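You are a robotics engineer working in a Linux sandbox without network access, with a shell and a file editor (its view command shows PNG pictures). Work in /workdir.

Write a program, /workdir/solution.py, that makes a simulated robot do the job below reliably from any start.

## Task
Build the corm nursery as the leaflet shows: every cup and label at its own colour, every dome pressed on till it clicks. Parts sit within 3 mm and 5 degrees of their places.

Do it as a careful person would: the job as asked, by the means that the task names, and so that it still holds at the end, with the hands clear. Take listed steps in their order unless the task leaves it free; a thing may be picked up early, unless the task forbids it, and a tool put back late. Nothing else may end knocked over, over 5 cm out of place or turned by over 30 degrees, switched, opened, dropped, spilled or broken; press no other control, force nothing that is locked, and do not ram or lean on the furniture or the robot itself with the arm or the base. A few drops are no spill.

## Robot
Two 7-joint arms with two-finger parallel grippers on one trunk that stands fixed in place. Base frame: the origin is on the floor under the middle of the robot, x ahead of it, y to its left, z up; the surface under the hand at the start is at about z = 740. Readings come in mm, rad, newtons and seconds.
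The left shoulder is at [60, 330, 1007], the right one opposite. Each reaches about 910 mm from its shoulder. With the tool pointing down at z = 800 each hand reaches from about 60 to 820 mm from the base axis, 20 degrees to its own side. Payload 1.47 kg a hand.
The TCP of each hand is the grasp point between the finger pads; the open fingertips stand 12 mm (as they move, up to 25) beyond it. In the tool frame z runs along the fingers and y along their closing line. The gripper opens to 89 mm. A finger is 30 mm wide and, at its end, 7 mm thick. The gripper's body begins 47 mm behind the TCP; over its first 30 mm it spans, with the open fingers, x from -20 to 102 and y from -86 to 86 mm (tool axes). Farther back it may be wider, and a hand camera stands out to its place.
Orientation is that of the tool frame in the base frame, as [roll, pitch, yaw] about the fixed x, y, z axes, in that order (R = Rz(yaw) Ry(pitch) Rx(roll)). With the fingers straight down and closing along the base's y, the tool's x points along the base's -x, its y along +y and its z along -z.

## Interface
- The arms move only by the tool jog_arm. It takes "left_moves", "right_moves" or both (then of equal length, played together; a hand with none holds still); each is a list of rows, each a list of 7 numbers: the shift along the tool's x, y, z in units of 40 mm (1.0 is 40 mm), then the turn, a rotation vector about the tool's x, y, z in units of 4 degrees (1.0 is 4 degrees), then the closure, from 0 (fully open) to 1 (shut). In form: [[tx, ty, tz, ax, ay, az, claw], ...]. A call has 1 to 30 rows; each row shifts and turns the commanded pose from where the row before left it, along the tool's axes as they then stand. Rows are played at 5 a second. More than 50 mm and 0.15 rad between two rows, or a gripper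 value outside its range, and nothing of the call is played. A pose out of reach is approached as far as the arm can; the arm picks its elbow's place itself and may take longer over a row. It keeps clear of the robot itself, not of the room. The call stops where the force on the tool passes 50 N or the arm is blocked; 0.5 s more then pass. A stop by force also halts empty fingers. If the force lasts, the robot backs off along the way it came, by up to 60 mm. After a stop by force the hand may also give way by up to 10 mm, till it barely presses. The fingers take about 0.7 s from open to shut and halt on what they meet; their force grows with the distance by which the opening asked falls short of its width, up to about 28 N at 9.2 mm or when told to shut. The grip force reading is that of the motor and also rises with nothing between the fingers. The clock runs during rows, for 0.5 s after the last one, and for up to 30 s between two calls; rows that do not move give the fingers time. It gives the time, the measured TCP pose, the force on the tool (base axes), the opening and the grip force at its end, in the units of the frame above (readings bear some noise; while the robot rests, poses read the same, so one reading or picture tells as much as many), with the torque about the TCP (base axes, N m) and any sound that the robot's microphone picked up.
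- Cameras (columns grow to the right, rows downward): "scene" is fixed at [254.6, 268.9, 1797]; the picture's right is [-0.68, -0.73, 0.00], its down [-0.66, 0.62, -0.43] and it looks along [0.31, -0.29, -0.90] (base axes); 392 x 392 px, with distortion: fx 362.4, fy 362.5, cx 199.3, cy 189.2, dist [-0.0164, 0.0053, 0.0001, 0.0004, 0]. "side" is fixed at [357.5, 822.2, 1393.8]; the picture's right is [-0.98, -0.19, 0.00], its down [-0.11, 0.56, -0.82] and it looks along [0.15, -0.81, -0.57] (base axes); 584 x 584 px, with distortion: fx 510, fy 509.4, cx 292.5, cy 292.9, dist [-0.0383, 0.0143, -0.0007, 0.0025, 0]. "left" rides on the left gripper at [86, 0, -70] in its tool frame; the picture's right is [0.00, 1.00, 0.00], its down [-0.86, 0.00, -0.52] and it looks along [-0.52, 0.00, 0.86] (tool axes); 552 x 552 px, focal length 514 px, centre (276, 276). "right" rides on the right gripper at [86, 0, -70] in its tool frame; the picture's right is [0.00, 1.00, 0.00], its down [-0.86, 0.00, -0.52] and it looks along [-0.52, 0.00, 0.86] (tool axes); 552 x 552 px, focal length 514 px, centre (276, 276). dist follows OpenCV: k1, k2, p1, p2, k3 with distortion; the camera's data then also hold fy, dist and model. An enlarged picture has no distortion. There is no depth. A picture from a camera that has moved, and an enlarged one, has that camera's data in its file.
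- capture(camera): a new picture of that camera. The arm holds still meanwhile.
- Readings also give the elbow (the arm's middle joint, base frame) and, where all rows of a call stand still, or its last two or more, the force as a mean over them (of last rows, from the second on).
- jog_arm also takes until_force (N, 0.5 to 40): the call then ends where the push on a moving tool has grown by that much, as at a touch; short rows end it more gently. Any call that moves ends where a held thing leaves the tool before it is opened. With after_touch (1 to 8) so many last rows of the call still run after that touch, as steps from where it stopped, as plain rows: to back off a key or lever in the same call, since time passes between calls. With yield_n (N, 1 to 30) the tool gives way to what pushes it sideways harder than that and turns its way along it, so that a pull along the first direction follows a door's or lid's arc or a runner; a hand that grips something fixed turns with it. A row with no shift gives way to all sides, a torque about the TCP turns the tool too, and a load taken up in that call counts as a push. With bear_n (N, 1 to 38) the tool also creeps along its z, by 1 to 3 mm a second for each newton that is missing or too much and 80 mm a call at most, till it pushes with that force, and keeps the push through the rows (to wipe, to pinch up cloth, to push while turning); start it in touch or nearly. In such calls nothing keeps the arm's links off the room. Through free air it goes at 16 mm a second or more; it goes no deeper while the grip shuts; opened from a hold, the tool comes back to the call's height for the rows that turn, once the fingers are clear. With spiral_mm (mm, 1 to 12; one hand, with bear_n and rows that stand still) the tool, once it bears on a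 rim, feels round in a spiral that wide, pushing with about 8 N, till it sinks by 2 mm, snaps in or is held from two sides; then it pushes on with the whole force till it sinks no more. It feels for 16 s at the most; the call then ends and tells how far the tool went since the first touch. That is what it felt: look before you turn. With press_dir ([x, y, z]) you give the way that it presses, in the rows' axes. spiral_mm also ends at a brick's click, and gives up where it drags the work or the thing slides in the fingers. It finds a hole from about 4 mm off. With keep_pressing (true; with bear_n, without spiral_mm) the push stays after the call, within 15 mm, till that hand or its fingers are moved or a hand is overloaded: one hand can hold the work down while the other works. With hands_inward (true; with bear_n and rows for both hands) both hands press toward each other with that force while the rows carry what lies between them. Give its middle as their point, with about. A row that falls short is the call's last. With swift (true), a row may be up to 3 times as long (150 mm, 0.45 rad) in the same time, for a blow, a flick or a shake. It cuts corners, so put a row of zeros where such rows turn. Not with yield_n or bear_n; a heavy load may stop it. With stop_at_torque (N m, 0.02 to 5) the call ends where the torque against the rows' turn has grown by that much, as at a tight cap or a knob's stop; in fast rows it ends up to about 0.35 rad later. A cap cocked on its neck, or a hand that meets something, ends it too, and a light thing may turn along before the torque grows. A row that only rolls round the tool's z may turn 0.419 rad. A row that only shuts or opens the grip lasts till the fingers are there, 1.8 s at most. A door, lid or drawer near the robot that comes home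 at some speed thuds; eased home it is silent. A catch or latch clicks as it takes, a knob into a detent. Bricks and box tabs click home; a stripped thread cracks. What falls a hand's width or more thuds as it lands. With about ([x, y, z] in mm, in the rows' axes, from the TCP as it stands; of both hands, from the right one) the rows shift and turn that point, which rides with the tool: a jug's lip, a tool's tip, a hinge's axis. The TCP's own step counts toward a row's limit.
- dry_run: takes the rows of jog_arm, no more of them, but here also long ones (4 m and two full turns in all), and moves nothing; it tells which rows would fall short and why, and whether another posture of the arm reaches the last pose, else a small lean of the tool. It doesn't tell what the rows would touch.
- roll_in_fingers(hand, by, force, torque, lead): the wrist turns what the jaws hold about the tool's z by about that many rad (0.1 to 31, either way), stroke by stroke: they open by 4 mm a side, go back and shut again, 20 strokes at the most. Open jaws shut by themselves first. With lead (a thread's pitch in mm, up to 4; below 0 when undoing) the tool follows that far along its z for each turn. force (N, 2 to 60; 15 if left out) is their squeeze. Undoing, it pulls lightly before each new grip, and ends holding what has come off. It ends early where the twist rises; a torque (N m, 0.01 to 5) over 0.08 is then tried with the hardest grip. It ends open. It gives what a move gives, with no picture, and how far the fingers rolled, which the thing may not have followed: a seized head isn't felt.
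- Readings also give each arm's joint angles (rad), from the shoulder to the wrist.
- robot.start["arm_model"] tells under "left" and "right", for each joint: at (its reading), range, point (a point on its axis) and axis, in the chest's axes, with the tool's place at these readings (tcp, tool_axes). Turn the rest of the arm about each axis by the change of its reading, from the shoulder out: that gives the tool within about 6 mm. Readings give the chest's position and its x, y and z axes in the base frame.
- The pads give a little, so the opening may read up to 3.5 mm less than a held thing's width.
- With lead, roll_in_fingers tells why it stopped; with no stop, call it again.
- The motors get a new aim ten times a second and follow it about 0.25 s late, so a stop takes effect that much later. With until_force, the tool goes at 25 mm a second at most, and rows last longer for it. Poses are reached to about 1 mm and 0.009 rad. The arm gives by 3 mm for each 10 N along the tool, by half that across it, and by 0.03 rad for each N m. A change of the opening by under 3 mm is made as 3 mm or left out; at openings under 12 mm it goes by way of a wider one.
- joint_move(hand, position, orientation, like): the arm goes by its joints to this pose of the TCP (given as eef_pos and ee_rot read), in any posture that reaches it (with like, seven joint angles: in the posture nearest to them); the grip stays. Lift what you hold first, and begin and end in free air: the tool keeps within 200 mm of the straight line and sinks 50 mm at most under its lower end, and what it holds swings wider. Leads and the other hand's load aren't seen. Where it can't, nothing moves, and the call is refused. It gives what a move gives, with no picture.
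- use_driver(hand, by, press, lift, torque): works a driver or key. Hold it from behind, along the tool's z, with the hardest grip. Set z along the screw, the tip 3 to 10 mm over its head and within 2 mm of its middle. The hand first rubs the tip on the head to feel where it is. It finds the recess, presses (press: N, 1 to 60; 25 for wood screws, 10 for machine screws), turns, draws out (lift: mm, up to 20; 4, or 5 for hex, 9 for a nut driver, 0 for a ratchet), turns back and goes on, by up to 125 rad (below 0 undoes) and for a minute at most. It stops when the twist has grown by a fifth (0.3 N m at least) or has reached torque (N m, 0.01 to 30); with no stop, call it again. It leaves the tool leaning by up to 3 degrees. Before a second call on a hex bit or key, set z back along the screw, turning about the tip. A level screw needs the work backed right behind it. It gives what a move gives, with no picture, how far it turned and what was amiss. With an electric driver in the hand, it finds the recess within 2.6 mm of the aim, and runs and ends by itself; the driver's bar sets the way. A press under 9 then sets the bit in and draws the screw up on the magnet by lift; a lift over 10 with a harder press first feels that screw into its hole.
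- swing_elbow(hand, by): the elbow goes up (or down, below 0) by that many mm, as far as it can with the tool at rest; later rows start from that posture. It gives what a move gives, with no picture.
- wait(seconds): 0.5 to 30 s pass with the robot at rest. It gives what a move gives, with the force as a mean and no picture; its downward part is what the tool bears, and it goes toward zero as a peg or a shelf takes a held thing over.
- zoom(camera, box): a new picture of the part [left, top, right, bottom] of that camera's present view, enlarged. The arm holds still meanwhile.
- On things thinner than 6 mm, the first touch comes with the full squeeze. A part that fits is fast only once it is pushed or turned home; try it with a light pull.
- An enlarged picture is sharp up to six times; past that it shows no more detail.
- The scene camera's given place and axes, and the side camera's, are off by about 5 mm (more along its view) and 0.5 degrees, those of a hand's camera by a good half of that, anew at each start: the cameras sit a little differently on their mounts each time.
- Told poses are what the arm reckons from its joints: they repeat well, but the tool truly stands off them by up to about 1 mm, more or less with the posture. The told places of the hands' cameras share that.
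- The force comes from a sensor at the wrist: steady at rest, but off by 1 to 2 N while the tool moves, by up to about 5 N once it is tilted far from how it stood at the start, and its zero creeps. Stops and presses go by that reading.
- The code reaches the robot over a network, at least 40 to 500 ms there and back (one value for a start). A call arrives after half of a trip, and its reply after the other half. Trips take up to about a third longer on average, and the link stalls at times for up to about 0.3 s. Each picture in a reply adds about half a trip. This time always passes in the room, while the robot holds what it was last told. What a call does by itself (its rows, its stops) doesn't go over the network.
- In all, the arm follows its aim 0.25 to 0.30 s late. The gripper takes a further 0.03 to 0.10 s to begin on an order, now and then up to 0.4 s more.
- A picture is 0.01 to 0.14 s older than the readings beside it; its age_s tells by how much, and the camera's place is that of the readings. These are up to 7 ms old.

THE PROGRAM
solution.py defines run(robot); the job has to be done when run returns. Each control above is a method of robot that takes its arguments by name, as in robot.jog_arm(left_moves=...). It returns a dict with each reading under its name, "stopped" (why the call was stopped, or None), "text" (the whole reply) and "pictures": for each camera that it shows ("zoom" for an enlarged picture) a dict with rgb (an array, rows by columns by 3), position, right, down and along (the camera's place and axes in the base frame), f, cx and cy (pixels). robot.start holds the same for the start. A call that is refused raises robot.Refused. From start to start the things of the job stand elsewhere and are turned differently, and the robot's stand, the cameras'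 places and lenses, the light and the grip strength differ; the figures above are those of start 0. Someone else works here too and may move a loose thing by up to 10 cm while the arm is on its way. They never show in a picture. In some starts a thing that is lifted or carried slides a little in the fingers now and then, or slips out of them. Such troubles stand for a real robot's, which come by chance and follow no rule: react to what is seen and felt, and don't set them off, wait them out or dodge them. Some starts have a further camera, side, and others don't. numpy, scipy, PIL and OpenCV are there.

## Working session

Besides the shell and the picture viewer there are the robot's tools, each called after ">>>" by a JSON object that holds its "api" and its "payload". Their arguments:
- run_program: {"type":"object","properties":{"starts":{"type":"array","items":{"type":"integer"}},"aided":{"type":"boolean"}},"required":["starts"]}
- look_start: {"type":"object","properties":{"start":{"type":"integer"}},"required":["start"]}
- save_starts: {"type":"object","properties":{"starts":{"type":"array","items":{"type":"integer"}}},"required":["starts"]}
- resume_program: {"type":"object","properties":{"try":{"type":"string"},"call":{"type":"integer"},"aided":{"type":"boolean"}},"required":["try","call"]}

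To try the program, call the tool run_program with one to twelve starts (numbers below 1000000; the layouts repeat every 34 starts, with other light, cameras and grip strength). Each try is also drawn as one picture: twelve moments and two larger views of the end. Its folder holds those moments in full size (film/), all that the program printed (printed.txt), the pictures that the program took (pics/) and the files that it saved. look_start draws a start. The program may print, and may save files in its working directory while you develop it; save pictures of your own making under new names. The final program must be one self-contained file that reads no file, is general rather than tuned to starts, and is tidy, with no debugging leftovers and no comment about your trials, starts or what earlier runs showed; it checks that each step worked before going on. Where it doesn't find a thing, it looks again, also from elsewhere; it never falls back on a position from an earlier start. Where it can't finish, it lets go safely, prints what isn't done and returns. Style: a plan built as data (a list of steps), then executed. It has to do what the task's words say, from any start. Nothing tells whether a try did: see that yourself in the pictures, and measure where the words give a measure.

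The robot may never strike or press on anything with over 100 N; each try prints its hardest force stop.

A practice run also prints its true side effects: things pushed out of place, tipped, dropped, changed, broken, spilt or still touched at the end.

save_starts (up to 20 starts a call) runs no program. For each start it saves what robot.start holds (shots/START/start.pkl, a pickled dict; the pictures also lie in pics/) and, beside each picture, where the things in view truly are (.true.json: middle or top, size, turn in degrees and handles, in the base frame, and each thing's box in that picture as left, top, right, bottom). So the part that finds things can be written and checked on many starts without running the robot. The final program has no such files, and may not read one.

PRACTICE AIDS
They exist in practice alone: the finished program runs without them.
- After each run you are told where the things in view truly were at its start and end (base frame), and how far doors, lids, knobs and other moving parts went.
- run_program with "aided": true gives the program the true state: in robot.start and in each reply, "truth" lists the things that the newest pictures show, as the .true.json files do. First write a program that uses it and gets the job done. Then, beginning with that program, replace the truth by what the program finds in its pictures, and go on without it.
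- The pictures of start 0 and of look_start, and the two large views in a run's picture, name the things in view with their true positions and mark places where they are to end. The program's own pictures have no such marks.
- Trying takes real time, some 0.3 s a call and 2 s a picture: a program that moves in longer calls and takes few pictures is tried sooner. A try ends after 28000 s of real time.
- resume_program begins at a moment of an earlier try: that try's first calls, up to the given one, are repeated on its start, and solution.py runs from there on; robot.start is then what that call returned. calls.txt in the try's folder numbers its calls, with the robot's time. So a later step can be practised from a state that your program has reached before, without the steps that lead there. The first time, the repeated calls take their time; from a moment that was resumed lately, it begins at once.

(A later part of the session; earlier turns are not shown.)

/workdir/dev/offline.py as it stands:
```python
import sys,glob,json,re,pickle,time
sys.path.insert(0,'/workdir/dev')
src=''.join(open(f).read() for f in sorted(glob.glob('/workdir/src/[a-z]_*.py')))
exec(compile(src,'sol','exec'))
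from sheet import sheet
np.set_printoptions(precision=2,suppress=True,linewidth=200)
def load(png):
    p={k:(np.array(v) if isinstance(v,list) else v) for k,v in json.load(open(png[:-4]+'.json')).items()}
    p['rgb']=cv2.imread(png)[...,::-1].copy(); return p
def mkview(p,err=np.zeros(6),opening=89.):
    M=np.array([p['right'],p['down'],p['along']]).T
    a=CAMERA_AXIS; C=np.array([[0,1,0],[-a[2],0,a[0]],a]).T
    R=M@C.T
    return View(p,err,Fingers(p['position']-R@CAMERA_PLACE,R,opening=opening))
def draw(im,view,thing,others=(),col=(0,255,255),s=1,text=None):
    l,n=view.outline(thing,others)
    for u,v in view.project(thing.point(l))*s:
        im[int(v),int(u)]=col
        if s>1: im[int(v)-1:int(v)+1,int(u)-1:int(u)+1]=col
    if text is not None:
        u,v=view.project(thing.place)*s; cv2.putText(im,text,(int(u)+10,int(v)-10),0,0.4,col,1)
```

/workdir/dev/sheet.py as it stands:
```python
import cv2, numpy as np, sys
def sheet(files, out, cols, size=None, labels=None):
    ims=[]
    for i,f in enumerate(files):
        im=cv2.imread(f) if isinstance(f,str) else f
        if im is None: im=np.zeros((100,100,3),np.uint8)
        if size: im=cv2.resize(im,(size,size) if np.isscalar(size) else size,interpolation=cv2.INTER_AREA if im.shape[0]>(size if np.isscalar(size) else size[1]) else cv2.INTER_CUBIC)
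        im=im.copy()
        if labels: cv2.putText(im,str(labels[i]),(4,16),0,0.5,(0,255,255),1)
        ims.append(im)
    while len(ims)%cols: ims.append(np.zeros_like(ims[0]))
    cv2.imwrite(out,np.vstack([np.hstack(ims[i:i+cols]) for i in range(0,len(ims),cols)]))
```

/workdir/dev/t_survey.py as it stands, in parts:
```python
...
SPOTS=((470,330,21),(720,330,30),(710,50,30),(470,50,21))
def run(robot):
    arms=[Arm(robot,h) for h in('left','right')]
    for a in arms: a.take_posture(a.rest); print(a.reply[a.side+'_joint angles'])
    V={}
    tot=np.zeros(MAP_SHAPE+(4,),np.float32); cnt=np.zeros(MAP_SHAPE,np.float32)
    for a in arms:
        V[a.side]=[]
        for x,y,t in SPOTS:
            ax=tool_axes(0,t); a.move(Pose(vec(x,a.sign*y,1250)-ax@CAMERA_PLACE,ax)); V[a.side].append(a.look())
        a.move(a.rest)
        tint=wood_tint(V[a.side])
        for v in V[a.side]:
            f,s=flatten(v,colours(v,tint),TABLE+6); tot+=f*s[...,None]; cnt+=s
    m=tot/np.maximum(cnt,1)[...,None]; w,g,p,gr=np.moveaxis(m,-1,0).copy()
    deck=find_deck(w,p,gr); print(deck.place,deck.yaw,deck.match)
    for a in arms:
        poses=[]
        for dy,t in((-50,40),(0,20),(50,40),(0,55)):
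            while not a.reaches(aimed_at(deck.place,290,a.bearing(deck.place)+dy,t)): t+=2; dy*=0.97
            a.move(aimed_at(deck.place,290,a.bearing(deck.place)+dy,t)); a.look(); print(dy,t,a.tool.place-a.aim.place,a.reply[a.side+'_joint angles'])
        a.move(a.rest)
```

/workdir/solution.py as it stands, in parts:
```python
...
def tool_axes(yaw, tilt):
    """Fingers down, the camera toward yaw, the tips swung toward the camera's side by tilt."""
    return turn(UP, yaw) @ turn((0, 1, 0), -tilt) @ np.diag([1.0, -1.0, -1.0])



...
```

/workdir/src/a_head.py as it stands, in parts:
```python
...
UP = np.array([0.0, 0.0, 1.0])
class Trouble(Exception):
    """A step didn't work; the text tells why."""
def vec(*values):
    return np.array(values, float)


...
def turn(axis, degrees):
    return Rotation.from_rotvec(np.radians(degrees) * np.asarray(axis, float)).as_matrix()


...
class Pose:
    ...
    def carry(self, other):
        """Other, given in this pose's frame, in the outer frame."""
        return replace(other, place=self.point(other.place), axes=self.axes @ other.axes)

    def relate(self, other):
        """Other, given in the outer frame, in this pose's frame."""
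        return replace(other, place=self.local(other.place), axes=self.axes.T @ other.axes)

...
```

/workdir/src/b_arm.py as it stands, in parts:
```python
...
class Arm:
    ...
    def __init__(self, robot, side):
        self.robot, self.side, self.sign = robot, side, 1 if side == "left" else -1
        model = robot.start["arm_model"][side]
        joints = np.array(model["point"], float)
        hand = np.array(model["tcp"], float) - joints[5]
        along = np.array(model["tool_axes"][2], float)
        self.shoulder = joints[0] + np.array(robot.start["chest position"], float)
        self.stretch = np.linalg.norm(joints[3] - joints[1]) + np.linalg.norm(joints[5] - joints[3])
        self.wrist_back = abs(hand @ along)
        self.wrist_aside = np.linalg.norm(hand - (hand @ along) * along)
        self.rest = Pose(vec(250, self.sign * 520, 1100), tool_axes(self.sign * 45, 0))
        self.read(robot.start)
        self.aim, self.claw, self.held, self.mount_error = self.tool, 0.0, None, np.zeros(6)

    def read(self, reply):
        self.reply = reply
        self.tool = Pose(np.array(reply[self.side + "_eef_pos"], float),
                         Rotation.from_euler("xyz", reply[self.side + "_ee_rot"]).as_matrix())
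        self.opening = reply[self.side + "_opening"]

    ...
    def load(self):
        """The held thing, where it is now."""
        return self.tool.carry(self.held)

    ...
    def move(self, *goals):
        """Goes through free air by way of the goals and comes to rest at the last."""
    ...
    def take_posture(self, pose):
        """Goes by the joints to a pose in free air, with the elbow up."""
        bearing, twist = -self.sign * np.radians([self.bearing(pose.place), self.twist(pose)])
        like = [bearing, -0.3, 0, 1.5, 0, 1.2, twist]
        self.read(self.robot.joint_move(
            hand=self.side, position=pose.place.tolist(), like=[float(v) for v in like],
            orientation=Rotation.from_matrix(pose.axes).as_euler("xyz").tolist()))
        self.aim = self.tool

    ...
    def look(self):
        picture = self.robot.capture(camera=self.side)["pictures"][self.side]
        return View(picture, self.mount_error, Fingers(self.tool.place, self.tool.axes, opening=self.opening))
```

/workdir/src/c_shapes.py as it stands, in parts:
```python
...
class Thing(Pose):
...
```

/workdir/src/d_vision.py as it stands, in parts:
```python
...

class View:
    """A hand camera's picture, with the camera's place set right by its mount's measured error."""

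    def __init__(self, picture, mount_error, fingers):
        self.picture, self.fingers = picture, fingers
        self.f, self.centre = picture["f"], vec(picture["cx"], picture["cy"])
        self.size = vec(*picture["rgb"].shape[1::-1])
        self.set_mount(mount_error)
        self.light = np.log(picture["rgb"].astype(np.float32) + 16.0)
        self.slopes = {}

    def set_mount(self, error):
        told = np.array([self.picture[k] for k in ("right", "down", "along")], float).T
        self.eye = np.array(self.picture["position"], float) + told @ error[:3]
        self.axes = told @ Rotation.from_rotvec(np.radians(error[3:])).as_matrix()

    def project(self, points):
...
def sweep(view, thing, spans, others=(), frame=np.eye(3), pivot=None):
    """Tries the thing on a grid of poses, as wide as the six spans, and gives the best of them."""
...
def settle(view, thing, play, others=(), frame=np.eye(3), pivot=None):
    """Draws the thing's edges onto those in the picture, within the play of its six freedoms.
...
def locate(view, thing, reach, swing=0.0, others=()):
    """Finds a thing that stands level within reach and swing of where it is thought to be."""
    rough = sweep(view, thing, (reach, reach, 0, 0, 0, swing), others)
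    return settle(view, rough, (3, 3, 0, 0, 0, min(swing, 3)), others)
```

>>> {"api": "run_program", "payload": {"starts": [39,40,59,61]}}

```text
start 39: the program ran to its end; ended at 86 s after 38 calls; force stops 0; side effects: none; picture: runs/011_start39/film.png
truly, at the start (base frame, mm): nursery base middle [594.0, -54.0, 750.0], turned -87.0 degrees; deck leg middle [413.0, -208.0, 760.0], turned -1.0 degrees; deck leg middle [844.0, -280.0, 760.0], turned 142.0 degrees; deck leg middle [354.0, -370.0, 760.0], turned -160.0 degrees; deck leg middle [438.0, -153.0, 760.0], turned 15.0 degrees; cup deck middle [767.0, -52.0, 754.0], turned -90.0 degrees; white corm cup middle [394.0, -5.0, 776.0], turned -110.0 degrees; white corm cup middle [622.0, 256.0, 776.0], turned 101.0 degrees; white corm cup middle [795.0, 152.0, 776.0], turned -143.0 degrees; white name label middle [579.0, 344.0, 787.0], turned -83.0 degrees; purple corm cup middle [436.0, 218.0, 776.0], turned 81.0 degrees; purple corm cup middle [643.0, 163.0, 776.0], turned -18.0 degrees; purple corm cup middle [775.0, 269.0, 776.0], turned -62.0 degrees; purple name label middle [639.0, 351.0, 787.0], turned -83.0 degrees; clear dome middle [579.0, -334.0, 767.0], turned 36.0 degrees; clear dome middle [665.0, -268.0, 767.0], turned 79.0 degrees
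truly, at the end (base frame, mm): nursery base middle [594.0, -54.0, 750.0], turned -87.0 degrees; deck leg middle [413.0, -208.0, 760.0], turned -1.0 degrees; deck leg middle [844.0, -280.0, 760.0], turned 142.0 degrees; deck leg middle [354.0, -370.0, 760.0], turned -160.0 degrees; deck leg middle [438.0, -153.0, 760.0], turned 15.0 degrees; cup deck middle [767.0, -52.0, 754.0], turned -90.0 degrees; white corm cup middle [394.0, -5.0, 776.0], turned -110.0 degrees; white corm cup middle [622.0, 256.0, 776.0], turned 101.0 degrees; white corm cup middle [795.0, 152.0, 776.0], turned -143.0 degrees; white name label middle [579.0, 344.0, 787.0], turned -83.0 degrees; purple corm cup middle [436.0, 218.0, 776.0], turned 81.0 degrees; purple corm cup middle [643.0, 163.0, 776.0], turned -18.0 degrees; purple corm cup middle [775.0, 269.0, 776.0], turned -62.0 degrees; purple name label middle [639.0, 351.0, 787.0], turned -83.0 degrees; clear dome middle [579.0, -334.0, 767.0], turned 36.0 degrees; clear dome middle [665.0, -268.0, 767.0], turned 79.0 degrees
[-1.477, -0.798, 0.412, 2.243, 0.29, 1.653, -0.37]
[-1.503, -0.808, 0.424, 2.244, 0.304, 1.655, -0.391]
[766. -54. 740.] -87.99999999999999 0.87027508020401
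-50 40 [0.36 0.21 0.51] [-0.093, 1.012, 0.726, 1.063, 0.028, 0.86, -1.145]
0.0 24 [-0.03 -0.34  0.47] [0.424, 0.948, 0.155, 0.887, -0.155, 0.89, 0.056]
50 40 [ 0.25 -0.15  0.33] [0.925, 0.929, -0.394, 1.058, -0.403, 0.888, 1.318]
0 55 [ 0.38  0.5  -0.21] [1.037, 0.775, -0.862, 1.874, -0.867, -0.571, 1.185]
-50 40 [ 0.26 -0.47  0.15] [-1.827, -1.103, 1.96, 1.379, 0.487, 0.792, 0.876]
0 20 [ 0.18 -0.8   0.11] [-2.416, -0.932, 2.468, 1.026, 0.63, 1.002, -0.26]
50 40 [ 0.2  -0.23  0.27] [-2.599, -0.792, 2.527, 1.321, 1.229, 1.126, -1.677]
0 55 [-0.05  0.09 -0.27] [-2.065, -0.543, 2.454, 1.887, 2.468, 0.185, -2.15]

start 40: the program ran to its end; ended at 91 s after 38 calls; force stops 0; side effects: none; picture: runs/011_start40/film.png
truly, at the start (base frame, mm): nursery base middle [603.0, 106.0, 750.0], turned -90.0 degrees; deck leg middle [643.0, -277.0, 760.0], turned -26.0 degrees; deck leg middle [581.0, -279.0, 760.0], turned 155.0 degrees; deck leg middle [500.0, -202.0, 760.0], turned -60.0 degrees; deck leg middle [357.0, -261.0, 760.0], turned -129.0 degrees; cup deck middle [772.0, 100.0, 754.0], turned -90.0 degrees; white corm cup middle [450.0, 259.0, 776.0], turned -172.0 degrees; white corm cup middle [629.0, 396.0, 776.0], turned -134.0 degrees; white corm cup middle [748.0, 283.0, 776.0], turned 166.0 degrees; white name label middle [603.0, 490.0, 787.0], turned -104.0 degrees; purple corm cup middle [462.0, 337.0, 776.0], turned -15.0 degrees; purple corm cup middle [631.0, 307.0, 776.0], turned -140.0 degrees; purple corm cup middle [802.0, 387.0, 776.0], turned -122.0 degrees; purple name label middle [661.0, 475.0, 787.0], turned -104.0 degrees; clear dome middle [426.0, 68.0, 767.0], turned -25.0 degrees; clear dome middle [638.0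, -88.0, 767.0], turned 92.0 degrees
truly, at the end (base frame, mm): nursery base middle [603.0, 106.0, 750.0], turned -90.0 degrees; deck leg middle [643.0, -277.0, 760.0], turned -26.0 degrees; deck leg middle [581.0, -279.0, 760.0], turned 155.0 degrees; deck leg middle [500.0, -202.0, 760.0], turned -60.0 degrees; deck leg middle [357.0, -261.0, 760.0], turned -129.0 degrees; cup deck middle [772.0, 100.0, 754.0], turned -90.0 degrees; white corm cup middle [450.0, 259.0, 776.0], turned -172.0 degrees; white corm cup middle [629.0, 396.0, 776.0], turned -134.0 degrees; white corm cup middle [748.0, 283.0, 776.0], turned 166.0 degrees; white name label middle [603.0, 490.0, 787.0], turned -104.0 degrees; purple corm cup middle [462.0, 337.0, 776.0], turned -15.0 degrees; purple corm cup middle [631.0, 307.0, 776.0], turned -140.0 degrees; purple corm cup middle [802.0, 387.0, 776.0], turned -122.0 degrees; purple name label middle [661.0, 475.0, 787.0], turned -104.0 degrees; clear dome middle [426.0, 68.0, 767.0], turned -25.0 degrees; clear dome middle [638.0, -88.0, 767.0], turned 92.0 degrees
[-0.12, -0.794, -0.398, 2.246, -0.281, 1.644, 0.358]
[-0.122, -0.794, -0.396, 2.248, -0.281, 1.644, 0.36]
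[768. 100. 740.] -91.99999999999999 0.8724094033241272
-50 40 [-0.29 -0.71 -0.45] [2.438, -1.148, -1.871, 1.449, -0.602, 0.801, -0.808]
0 20 [-0.41 -0.44 -0.01] [3.011, -0.909, -2.351, 1.131, -0.728, 0.997, 0.323]
50 40 [-0.11 -0.19 -0.09] [3.06, -0.911, -2.126, 1.388, -1.499, 1.319, 1.744]
0 55 [ 0.33 -0.03 -0.09] [2.379, -0.738, -2.033, 2.016, -2.318, 0.394, 1.768]
-48.5 42 [-0.66  0.77  0.38] [0.826, 0.995, -0.131, 0.899, -0.651, 0.97, 1.375]
0.0 28 [0.03 0.28 0.13] [0.363, 0.974, 0.372, 0.918, -0.401, 0.808, 0.162]
48.5 42 [-0.17 -0.13  0.38] [-0.073, 1.168, 0.929, 0.925, -0.22, 0.892, -1.042]
0 55 [0.08 0.17 0.03] [0.461, 0.639, 0.145, 1.899, 0.209, -0.361, -0.253]

start 59: the program ran to its end; ended at 92 s after 38 calls; force stops 0; side effects: none; picture: runs/011_start59/film.png
truly, at the start (base frame, mm): nursery base middle [551.0, -4.0, 750.0], turned -92.0 degrees; deck leg middle [539.0, -302.0, 760.0], turned -59.0 degrees; deck leg middle [408.0, -119.0, 760.0], turned 153.0 degrees; deck leg middle [875.0, -286.0, 760.0], turned -128.0 degrees; deck leg middle [670.0, -222.0, 760.0], turned -137.0 degrees; cup deck middle [722.0, 0.0, 754.0], turned -90.0 degrees; white corm cup middle [502.0, 202.0, 776.0], turned 71.0 degrees; white corm cup middle [741.0, 381.0, 776.0], turned 25.0 degrees; white corm cup middle [707.0, 181.0, 776.0], turned -4.0 degrees; white name label middle [434.0, 383.0, 787.0], turned -62.0 degrees; purple corm cup middle [613.0, 309.0, 776.0], turned 170.0 degrees; purple corm cup middle [618.0, 220.0, 776.0], turned -157.0 degrees; purple corm cup middle [716.0, 293.0, 776.0], turned 31.0 degrees; purple name label middle [487.0, 411.0, 787.0], turned -62.0 degrees; clear dome middle [538.0, -237.0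, 767.0], turned 94.0 degrees; clear dome middle [610.0, -232.0, 767.0], turned 94.0 degrees
truly, at the end (base frame, mm): nursery base middle [551.0, -4.0, 750.0], turned -92.0 degrees; deck leg middle [539.0, -302.0, 760.0], turned -59.0 degrees; deck leg middle [408.0, -119.0, 760.0], turned 153.0 degrees; deck leg middle [875.0, -286.0, 760.0], turned -128.0 degrees; deck leg middle [670.0, -222.0, 760.0], turned -137.0 degrees; cup deck middle [722.0, 0.0, 754.0], turned -90.0 degrees; white corm cup middle [502.0, 202.0, 776.0], turned 71.0 degrees; white corm cup middle [741.0, 381.0, 776.0], turned 25.0 degrees; white corm cup middle [707.0, 181.0, 776.0], turned -4.0 degrees; white name label middle [434.0, 383.0, 787.0], turned -62.0 degrees; purple corm cup middle [613.0, 309.0, 776.0], turned 170.0 degrees; purple corm cup middle [618.0, 220.0, 776.0], turned -157.0 degrees; purple corm cup middle [716.0, 293.0, 776.0], turned 31.0 degrees; purple name label middle [487.0, 411.0, 787.0], turned -62.0 degrees; clear dome middle [538.0, -237.0, 767.0], turned 94.0 degrees; clear dome middle [610.0, -232.0, 767.0], turned 94.0 degrees
[-0.119, -0.794, -0.4, 2.244, -0.281, 1.646, 0.356]
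[-0.134, -0.791, -0.391, 2.246, -0.274, 1.642, 0.353]
[718.  -4. 740.] -87.99999999999999 0.9182897210121155
-50 40 [ 0.14 -0.33 -0.27] [2.585, -1.087, -1.92, 1.494, -0.515, 0.757, -0.852]
0 20 [ 0.04  0.28 -0.01] [3.063, -0.97, -2.15, 1.162, -0.913, 1.058, 0.396]
50 40 [0.48 1.25 0.21] [3.061, -1.295, -1.588, 1.436, -1.983, 1.71, 1.71]
0 55 [-0.07 -0.85 -0.03] [2.297, -1.379, -1.635, 2.149, -2.339, 0.871, 1.229]
-50 40 [-0.56  0.09  0.21] [0.771, 0.614, -0.119, 1.499, -0.764, 0.834, 1.569]
0 20 [-0.5   0.08  0.05] [0.222, 0.744, 0.365, 1.241, -0.318, 0.859, 0.159]
50 40 [-0.04  0.18  0.09] [-0.459, 0.874, 0.976, 1.536, -0.098, 0.682, -1.093]
0 55 [ 0.15 -0.19  0.09] [-0.052, 0.508, 0.665, 2.262, 0.454, -0.581, -0.599]

start 61: the program ran to its end; ended at 85 s after 38 calls; force stops 0; side effects: none; picture: runs/011_start61/film.png
truly, at the start (base frame, mm): nursery base middle [515.0, -121.0, 750.0], turned -27.0 degrees; deck leg middle [433.0, -371.0, 760.0], turned 46.0 degrees; deck leg middle [803.0, -471.0, 760.0], turned 112.0 degrees; deck leg middle [797.0, -293.0, 760.0], turned 9.0 degrees; deck leg middle [606.0, -492.0, 760.0], turned 49.0 degrees; cup deck middle [779.0, -100.0, 754.0], turned -89.0 degrees; white corm cup middle [496.0, 77.0, 776.0], turned -144.0 degrees; white corm cup middle [655.0, 187.0, 776.0], turned 130.0 degrees; white corm cup middle [775.0, 143.0, 776.0], turned 173.0 degrees; white name label middle [578.0, 315.0, 787.0], turned -96.0 degrees; purple corm cup middle [526.0, 183.0, 776.0], turned -135.0 degrees; purple corm cup middle [629.0, 105.0, 776.0], turned 167.0 degrees; purple corm cup middle [720.0, 294.0, 776.0], turned -96.0 degrees; purple name label middle [638.0, 309.0, 787.0],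 turned -96.0 degrees; clear dome middle [496.0, -329.0, 767.0], turned -93.0 degrees; clear dome middle [592.0, -317.0, 767.0], turned 85.0 degrees
truly, at the end (base frame, mm): nursery base middle [515.0, -121.0, 750.0], turned -27.0 degrees; deck leg middle [433.0, -371.0, 760.0], turned 46.0 degrees; deck leg middle [803.0, -471.0, 760.0], turned 112.0 degrees; deck leg middle [797.0, -293.0, 760.0], turned 9.0 degrees; deck leg middle [606.0, -492.0, 760.0], turned 49.0 degrees; cup deck middle [779.0, -100.0, 754.0], turned -89.0 degrees; white corm cup middle [496.0, 77.0, 776.0], turned -144.0 degrees; white corm cup middle [655.0, 187.0, 776.0], turned 130.0 degrees; white corm cup middle [775.0, 143.0, 776.0], turned 173.0 degrees; white name label middle [578.0, 315.0, 787.0], turned -96.0 degrees; purple corm cup middle [526.0, 183.0, 776.0], turned -135.0 degrees; purple corm cup middle [629.0, 105.0, 776.0], turned 167.0 degrees; purple corm cup middle [720.0, 294.0, 776.0], turned -96.0 degrees; purple name label middle [638.0, 309.0, 787.0], turned -96.0 degrees; clear dome middle [496.0, -329.0, 767.0], turned -93.0 degrees; clear dome middle [592.0, -317.0, 767.0], turned 85.0 degrees
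[-1.51, -0.812, 0.426, 2.246, 0.311, 1.656, -0.393]
[-1.475, -0.803, 0.408, 2.248, 0.293, 1.648, -0.372]
[778. -96. 740.] -87.99999999999999 0.9421524405479431
-48.5 42 [-0.88 -0.21 -1.3 ] [-0.01, 1.159, 0.808, 0.852, -0.087, 0.916, -1.096]
0.0 28 [-0.18  0.59 -1.25] [0.429, 1.005, 0.232, 0.838, -0.244, 0.834, 0.091]
48.5 42 [-0.43 -0.29 -0.58] [0.885, 1.052, -0.309, 0.834, -0.452, 0.955, 1.29]
0 55 [-0.23 -0.02 -0.21] [0.911, 0.777, -0.679, 1.721, -0.951, -0.464, 1.208]
-50 40 [-0.28  0.03 -0.57] [-1.895, -1.051, 2.019, 1.401, 0.387, 0.766, 0.934]
0 20 [ 0.19 -0.58 -0.19] [-2.506, -0.894, 2.553, 1.056, 0.552, 0.974, -0.236]
50 40 [-0.19 -0.18 -0.27] [-2.635, -0.794, 2.494, 1.333, 1.248, 1.143, -1.689]
0 55 [-0.16 -0.06  0.09] [-2.093, -0.541, 2.423, 1.906, 2.442, 0.199, -2.114]
```

```bash
cd /workdir; python3 -c "
import pickle,numpy as np
for n in (0,5,6,25):
    s=pickle.load(open(f'shots/{n}/start.pkl','rb'))
    print(n,s['left_joint angles'],s['right_joint angles'],s['left_eef_pos'],s['right_eef_pos'],s['left_ee_rot'])
m=s['arm_model']
for h in m:
    print(h)
    for k,v in m[h].items(): print(' ',k,np.round(np.array(v,float),3).tolist())
print(s['text'])
"; head -c 1500 runs/011_start39/calls.txt
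```

```text
0 [1.061, -0.192, -0.529, 1.937, -0.098, 1.37, -2.581] [1.393, -0.276, -1.117, 2.1, -0.267, 1.178, -2.747] [443.5, 132.4, 1064.2] [492.7, -251.5, 986.5] [-3.14, 0.002, 3.142]
5 [0.764, -0.307, -0.126, 2.014, -0.038, 1.433, -2.491] [1.677, -0.565, -1.121, 2.114, -0.522, 1.332, -2.381] [376.8, 106.1, 1085.0] [456.2, -197.5, 1003.7] [-3.141, 0.0, -3.141]
6 [1.737, -0.597, -1.471, 1.803, -0.602, 1.433, -2.761] [-0.024, 0.215, 0.532, 1.731, -0.113, 1.225, -2.608] [548.6, 363.7, 1022.3] [536.4, -96.0, 993.3] [-3.141, 0.002, -3.14]
25 [0.695, -0.223, -0.236, 2.108, -0.056, 1.253, -2.662] [1.806, -0.623, -1.22, 2.117, -0.602, 1.318, -2.313] [434.9, 156.6, 1022.5] [462.8, -187.0, 984.9] [3.138, -0.002, 3.14]
left
  at [0.694, -0.223, -0.236, 2.109, -0.057, 1.253, -2.661]
  range [[-3.054, 3.054], [-2.025, 2.059], [-3.054, 3.054], [-0.052, 3.159], [-3.054, 3.054], [-1.658, 3.107], [-3.054, 3.054]]
  point [[60.0, 330.0, 0.0], [60.0, 330.0, 0.0], [10.2, 371.4, 285.8], [56.4, 349.0, 297.0], [368.1, 191.0, 262.5], [368.1, 191.0, 262.5], [435.3, 156.1, 165.3]]
  axis [[0.0, 0.0, -1.0], [0.64, 0.768, 0.0], [0.17, -0.141, -0.975], [0.447, 0.893, -0.052], [-0.841, 0.439, 0.315], [0.463, 0.886, 0.002], [0.001, -0.003, 1.0]]
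  slides [0.0, 0.0, 0.0, 0.0, 0.0, 0.0, 0.0]
  tcp [435.1, 156.5, 15.5]
  tool_axes [[-1.0, 0.001, 0.001], [0.001, 1.0, 0.003], [-0.001, 0.003, -1.0]]
right
  at [1.807, -0.623, -1.22, 2.117, -0.602, 1.318, -2.312]
  range [[-3.054, 3.054], [-2.025, 2.059], [-3.054, 3.054], [-0.052, 3.159], [-3.054, 3.054], [-1.658, 3.107], [-3.054, 3.054]]
  point [[60.0, -330.0, 0.0], [60.0, -330.0, 0.0], [100.0, -496.1, 238.0], [144.5, -470.3, 248.5], [411.4, -243.4, 224.6], [411.4, -243.4, 224.6], [462.7, -187.2, 127.6]]
  axis [[0.0, 0.0, 1.0], [-0.972, -0.234, 0.0], [0.137, -0.567, 0.812], [-0.513, 0.661, 0.548], [0.653, 0.715, -0.25], [-0.738, 0.675, -0.0], [0.0, 0.0, -1.0]]
  slides [0.0, 0.0, 0.0, 0.0, 0.0, 0.0, 0.0]
  tcp [462.7, -187.3, -22.2]
  tool_axes [[-1.0, -0.001, -0.0], [-0.001, 1.0, 0.0], [0.0, 0.0, -1.0]]
t: 0.0
left_eef_pos: [434.9, 156.6, 1022.5]
left_ee_rot: [3.138, -0.002, 3.14]
left_force: [0.0, 0.0, 0.0]
left_torque: [0.0, 0.0, 0.0]
left_opening: 88.8
left_finger_force: 0.1
left_joint angles: [0.695, -0.223, -0.236, 2.108, -0.056, 1.253, -2.662]
left_elbow: [55.9, 349.1, 1304.2]
right_eef_pos: [462.8, -187.0, 984.9]
right_ee_rot: [3.141, 0.0, -3.14]
right_force: [0.0, 0.0, 0.0]
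right_torque: [0.0, 0.0, 0.0]
right_opening: 88.8
right_finger_force: 0.0
right_joint angles: [1.806, -0.623, -1.22, 2.117, -0.602, 1.318, -2.313]
right_elbow: [144.9, -470.1, 1255.8]
chest position: [0.1, 0.0, 1007.0]
chest axes: [[1.0, 0.0004, 0.0], [-0.0004, 1.0, 0.0], [0.0, 0.0, 1.0]]
1 3.5 s joint_move
2 7.7 s joint_move
3 10.6 s jog_arm
4 10.8 s capture
5 13.8 s jog_arm
6 13.9 s capture
7 16.9 s jog_arm
8 17.1 s capture
9 19.9 s jog_arm
10 20.0 s capture
11 24.4 s jog_arm
12 27.6 s jog_arm
13 27.7 s capture
14 30.7 s jog_arm
15 30.9 s capture
16 33.9 s jog_arm
17 34.0 s capture
18 37.0 s jog_arm
19 37.2 s capture
20 41.6 s jog_arm
21 49.7 s jog_arm
22 49.9 s capture
23 52.9 s jog_arm
24 53.0 s capture
25 56.0 s jog_arm
26 56.2 s capture
27 59.1 s jog_arm
28 59.3 s capture
29 64.9 s jog_arm
30 70.4 s jog_arm
31 70.6 s capture
32 73.8 s jog_arm
33 73.9 s capture
34 77.2 s jog_arm
35 77.4 s capture
36 80.4 s jog_arm
37 80.5 s capture
38 85.7 s jog_arm
```

View /workdir/runs/011_start59/film.png

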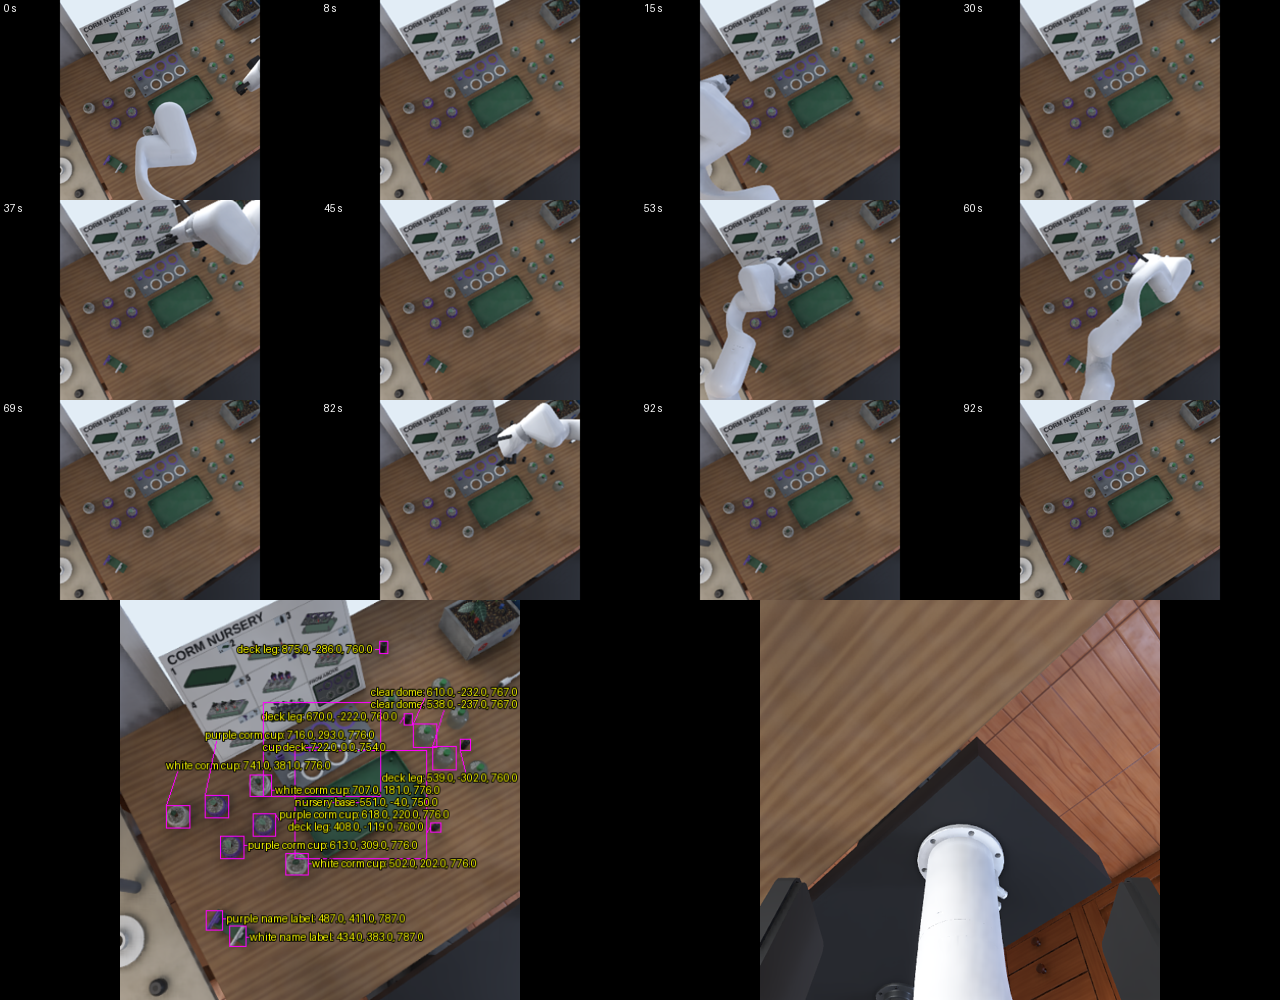

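```bash
cd /workdir; cat >> src/d_vision.py <<'EOF'


def measure_mount(views, deck):
    """The error of a camera's told mount, from the deck as it shows in pictures from several sides."""
    seen = []
    for view in views:
        fit = sweep(view, deck, (9, 9, 0, 0, 0, 3))
        for _ in range(2):
            fit = settle(view, fit, (8, 8, 8, 1.5, 1.5, 2))
        if fit.match > 0.5:
            seen.append((view.told, Pose(view.eye, view.axes).relate(fit)))
    if len(seen) < 3:
        raise Trouble("the deck doesn't show well enough to measure the camera's mount")

    def misses(values):
        truly = Pose(vec(*values[6:8], deck.place[2]), turn(UP, values[8]))
        terms = [values[:3] / 3.0, values[3:6] / 0.4]
        for told, fit in seen:
            miss = truly.relate(told.carry(mount_pose(values[:6])).carry(fit))
            terms += [miss.place / 0.5, np.degrees(Rotation.from_matrix(miss.axes).as_rotvec()) / (0.15, 0.1, 0.08)]
        return np.concatenate(terms)

    return least_squares(misses, np.r_[np.zeros(6), deck.place[:2], deck.yaw], loss="soft_l1", f_scale=2.0).x[:6]
EOF
python3 - <<'EOF'
p='/workdir/src/d_vision.py'; s=open(p).read()
s=s.replace('''        told = np.array([self.picture[k] for k in ("right", "down", "along")], float).T
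        self.eye = np.array(self.picture["position"], float) + told @ error[:3]
        self.axes = told @ Rotation.from_rotvec(np.radians(error[3:])).as_matrix()
''','''        camera = self.told.carry(mount_pose(error))
        self.eye, self.axes = camera.place, camera.axes
''')
s=s.replace('''        self.set_mount(mount_error)
''','''        self.told = Pose(vec(*picture["position"]), np.array([picture[k] for k in ("right", "down", "along")], float).T)
        self.set_mount(mount_error)
''')
s=s.replace('''class View:''','''def mount_pose(error):
    return Pose(error[:3], Rotation.from_rotvec(np.radians(error[3:])).as_matrix())


class View:''')
open(p,'w').write(s)
EOF
cat > dev/t3.py <<'EOF'
exec(open('/workdir/dev/offline.py').read())
out=[]
for run,D in (('runs/011_start39',(767,-52,-90)),('runs/011_start40',(772,100,-90)),('runs/011_start59',(722,0,-90)),('runs/011_start61',(779,-100,-89))):
    for h in('left','right'):
        V=[mkview(load(f)) for f in sorted(glob.glob(f'{run}/pics/*_{h}.png'))[1:]]
        deck=Thing(vec(D[0]+2,D[1]-3,740),turn(UP,D[2]+2),'deck')
        t0=time.time(); e=measure_mount(V[4:],deck); print(run,h,e,time.time()-t0)
        for v in V: v.set_mount(e)
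        for i,v in enumerate(V):
            if i in(2,4,5,6,7):
                f=settle(v,locate(v,deck,5,3),(8,8,8,1.5,1.5,2)); print('   ',i,f.place-vec(D[0],D[1],740),round(f.yaw,2),round(f.lean,2),round(f.match,2))
                im=v.picture['rgb'][...,::-1].copy(); draw(im,v,f); out.append(im)
sheet([out[i] for i in (1,2,3,4,6,7,8,9,36,37,38,39)],'tmp/a.png',4,size=450)
EOF
python3 dev/t3.py
```

```text
runs/011_start39 left [-2.04  1.   -1.67 -0.03  0.02  0.22] 0.9122085571289062
    2 [-0.36 -0.09 -0.41] -89.38 0.09 0.94
    4 [-0.96 -0.18  0.26] -89.39 0.07 0.8
    5 [-1.31 -0.26 -0.11] -89.39 0.17 0.81
    6 [-0.9  -0.09 -0.15] -89.4 0.04 0.77
    7 [-1.09 -0.06 -0.01] -89.42 0.08 0.78
runs/011_start39 right [ 0.71 -0.71 -4.72  0.03 -0.25 -0.12] 0.8129351139068604
    2 [ 0.15 -0.86  0.02] -89.79 0.19 0.91
    4 [ 0.25 -0.4   0.01] -89.77 0.03 0.78
    5 [-0.05 -0.73 -0.01] -89.75 0.04 0.82
    6 [ 0.24 -0.45 -0.02] -89.72 0.03 0.81
    7 [ 0.7  -0.14  0.1 ] -89.74 0.03 0.76
runs/011_start40 left [ 0.56 -2.76 -0.23  0.29  0.01 -0.06] 0.8320748805999756
    2 [ 0.58 -0.27  0.89] -89.88 0.18 0.86
    4 [ 0.53 -0.34  0.03] -89.92 0.07 0.74
    5 [0.31 0.1  0.04] -89.93 0.11 0.78
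    6 [ 0.53 -0.41 -0.01] -89.89 0.03 0.73
    7 [ 0.62 -0.45  0.02] -89.87 0.14 0.71
runs/011_start40 right [-0.04 -2.   -1.    0.18 -0.22  0.09] 0.778853178024292
    2 [ 0.09 -0.16  0.1 ] -90.23 0.04 0.92
    4 [-0.7   0.21  0.02] -90.19 0.01 0.77
    5 [-0.96  0.05  0.06] -90.18 0.03 0.8
    6 [-0.77  0.2  -0.05] -90.16 0.05 0.78
    7 [-0.75 -0.09 -0.01] -90.19 0.04 0.76
runs/011_start59 left [ 0.23  0.23 -2.52  0.25 -0.53 -0.22] 0.8536512851715088
    2 [-0.67  0.97  0.18] -89.86 0.32 0.89
    4 [-0.79  0.82 -0.02] -89.86 0.14 0.79
    5 [-0.87  0.77  0.33] -89.84 0.07 0.79
    6 [-0.76  0.93 -0.05] -89.83 0.07 0.78
    7 [-0.41  0.83 -0.09] -89.8 0.04 0.76
runs/011_start59 right [-0.63 -1.79  2.85  0.07 -0.02  0.14] 0.7875854969024658
    2 [ 0.81 -1.72  0.77] -90.07 0.08 0.9
    4 [ 0.44 -1.5   0.31] -90.09 0.04 0.75
    5 [ 0.31 -1.63 -0.02] -90.1 0.09 0.78
    6 [ 0.57 -1.69 -0.16] -90.1 0.13 0.77
    7 [ 1.16 -1.36  0.13] -90.1 0.09 0.76
runs/011_start61 left [ 0.56  0.78 -6.13  0.05  0.27 -0.14] 0.8457784652709961
    2 [ 2.07 -0.38  0.4 ] -89.04 0.14 0.95
    4 [ 1.02 -0.08 -0.06] -89.04 0.06 0.8
    5 [ 0.89  0.06 -0.07] -89.03 0.1 0.8
    6 [ 1.03 -0.08 -0.06] -89.07 0.07 0.79
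    7 [1.06 0.06 0.19] -89.06 0.05 0.78
runs/011_start61 right [ 0.1  -1.23 -0.57 -0.09  0.14 -0.07] 0.770136833190918
    2 [1.43 3.26 0.13] -88.91 0.33 0.89
    4 [1.53 3.4  0.23] -88.97 0.19 0.75
    5 [ 0.55  2.73 -0.2 ] -88.98 0.04 0.77
    6 [1.42 3.2  0.24] -89.02 0.23 0.78
    7 [2.15 3.02 0.11] -89.08 0.14 0.76
```

View /workdir/tmp/a.png

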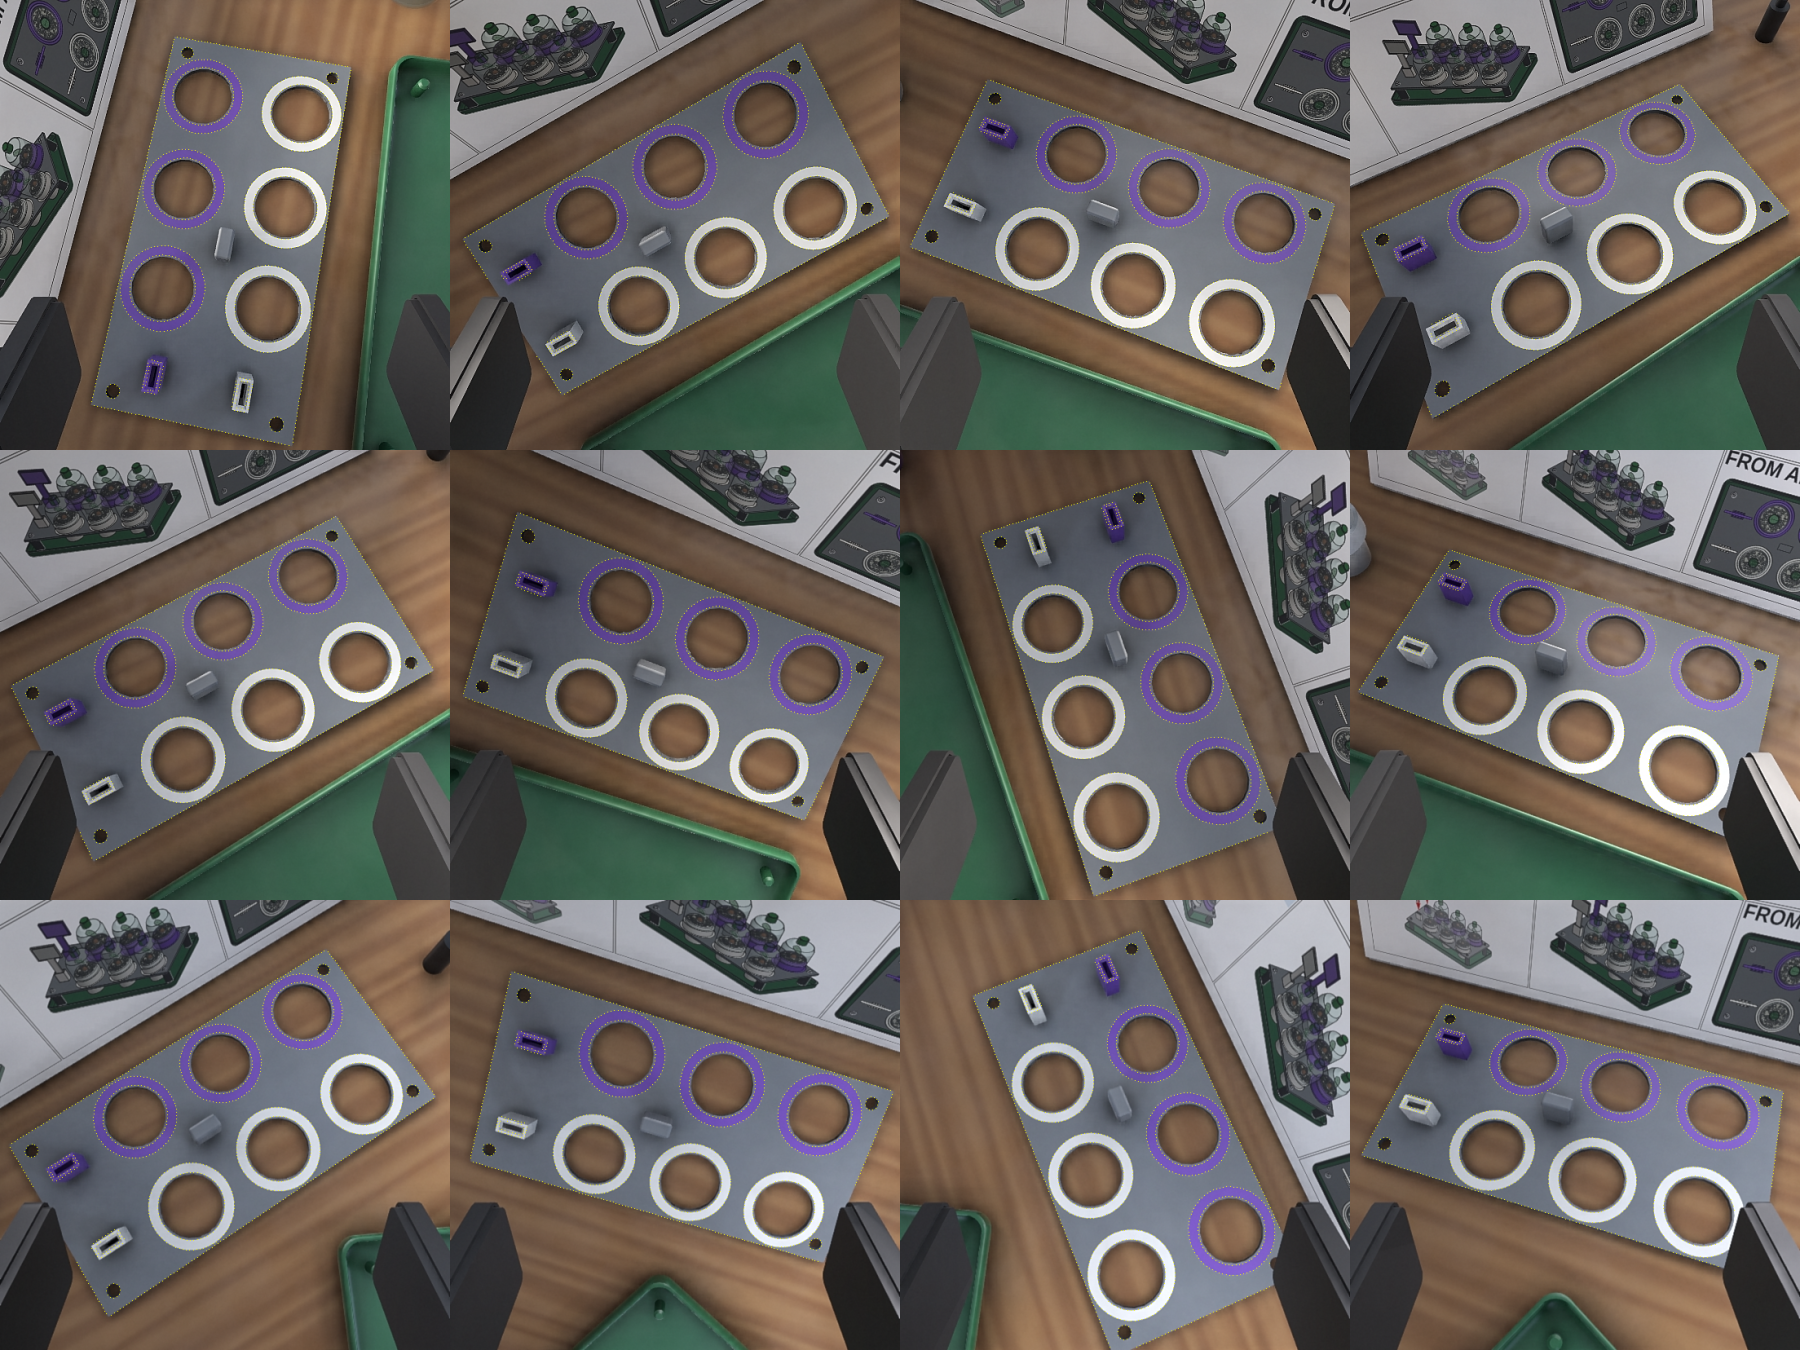

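```bash
cd /workdir; cat > dev/t4.py <<'EOF'
exec(open('/workdir/dev/offline.py').read())
for n in range(6):
    s=pickle.load(open(f'shots/{n}/start.pkl','rb'))
    for h in('left','right'):
        tool=Pose(vec(*s[h+'_eef_pos']),Rotation.from_euler('xyz',s[h+'_ee_rot']).as_matrix())
        v=mkview(s['pictures'][h]); c=tool.relate(v.told); print(n,h,c.place,np.round(c.axes[:,2],4).tolist(),np.round(c.axes[:,0],4).tolist(),v.f,v.centre)
EOF
python3 dev/t4.py; cat runs/011_start39/pics/000_left.json; ls runs/011_start39 runs/011_start39/pics
```

```text
0 left [ 86.86  -0.18 -70.67] [-0.5173, 0.0007, 0.8559] [-0.0013, 1.0, -0.0015] 513.8 [276. 276.]
0 right [ 84.8   -0.41 -71.4 ] [-0.5178, -0.0006, 0.8555] [-0.001, 1.0, 0.0002] 513.8 [276. 276.]
1 left [ 86.5    0.33 -70.2 ] [-0.5173, 0.0027, 0.8558] [0.0015, 1.0, -0.0023] 513.8 [276. 276.]
1 right [ 86.3  -0.6 -71.1] [-0.5166, 0.0006, 0.8562] [-0.0008, 1.0, -0.0013] 513.8 [276. 276.]
2 left [ 85.8   -0.21 -70.3 ] [-0.5173, 0.002, 0.8558] [0.0007, 1.0, -0.0019] 513.8 [276. 276.]
2 right [ 87.4    1.07 -71.5 ] [-0.5176, 0.0014, 0.8556] [0.0009, 1.0, -0.0011] 513.8 [276. 276.]
3 left [ 86.2   -0.77 -70.5 ] [-0.518, -0.0009, 0.8554] [-0.0021, 1.0, -0.0003] 513.8 [276. 276.]
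3 right [ 85.85   0.97 -71.17] [-0.5173, -0.0005, 0.8558] [-0.0027, 1.0, -0.001] 513.8 [276. 276.]
4 left [ 85.8    0.01 -70.2 ] [-0.5172, 0.0008, 0.8558] [0.0002, 1.0, -0.0008] 513.8 [276. 276.]
4 right [ 87.4    0.22 -71.  ] [-0.5172, 0.0018, 0.8559] [0.0011, 1.0, -0.0014] 513.8 [276. 276.]
5 left [ 86.9    0.01 -70.3 ] [-0.5174, -0.0008, 0.8557] [-0.0006, 1.0, 0.0007] 513.8 [276. 276.]
5 right [ 85.06  -0.65 -71.37] [-0.5162, -0.0018, 0.8564] [-0.0007, 1.0, 0.0017] 513.8 [276. 276.]
{"position": [337.2, 185.6, 1087.6], "right": [-0.002, 1.0, -0.0001], "down": [0.8558, 0.0017, 0.5173], "along": [0.5173, 0.0009, -0.8558], "f": 513.8, "cx": 276.0, "cy": 276.0, "age_s": 0.024}runs/011_start39:
calls.txt
film
film.png
pics
printed.txt
solution.py

runs/011_start39/pics:
000_left.json
000_left.png
000_right.json
000_right.png
000_scene.json
000_scene.png
000_side.json
000_side.png
005_left.json
005_left.png
008_left.json
008_left.png
010_left.json
010_left.png
013_left.json
013_left.png
017_right.json
017_right.png
019_right.json
019_right.png
022_right.json
022_right.png
024_right.json
024_right.png
029_left.json
029_left.png
031_left.json
031_left.png
034_left.json
034_left.png
036_left.json
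036_left.png
041_right.json
041_right.png
043_right.json
043_right.png
046_right.json
046_right.png
048_right.json
048_right.png
```

```bash
cd /workdir; python3 - <<'EOF'
p='/workdir/dev/t_survey.py'; s=open(p).read()
s=s.replace("def run(robot):","""def lk(a):
    v=a.look(); c=a.tool.relate(v.told); print(a.side,c.place,np.round(c.axes[:,2],4).tolist(),np.round(c.axes[:,0],4).tolist(),a.reply[a.side+'_joint angles'][:3]); return v
def run(robot):""").replace("V[a.side].append(a.look())","V[a.side].append(lk(a))").replace("a.look(); print(dy,t,a.tool.place-a.aim.place,a.reply[a.side+'_joint angles'])","lk(a)")
s=s.replace("for a in arms: a.take_posture(a.rest); print(a.reply[a.side+'_joint angles'])","for a in arms: lk(a); a.take_posture(Pose(vec(620,a.sign*400,1150),tool_axes(0,21))); a.move(a.rest); lk(a)")
open(p,'w').write(s)
p='/workdir/src/b_arm.py'; s=open(p).read()
s=s.replace("Pose(vec(250, self.sign * 520, 1100), tool_axes(self.sign * 45, 0))","Pose(vec(480, self.sign * 600, 1150), tool_axes(self.sign * 20, 0))")
s=s.replace("like = [bearing, -0.3, 0, 1.5, 0, 1.2, twist]","like = [bearing, 0.3, 0, 1.5, 0, 1.2, twist]")
open(p,'w').write(s)
EOF
cat src/[a-z]_*.py dev/t_survey.py > solution.py
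```

```text
(no output)
```

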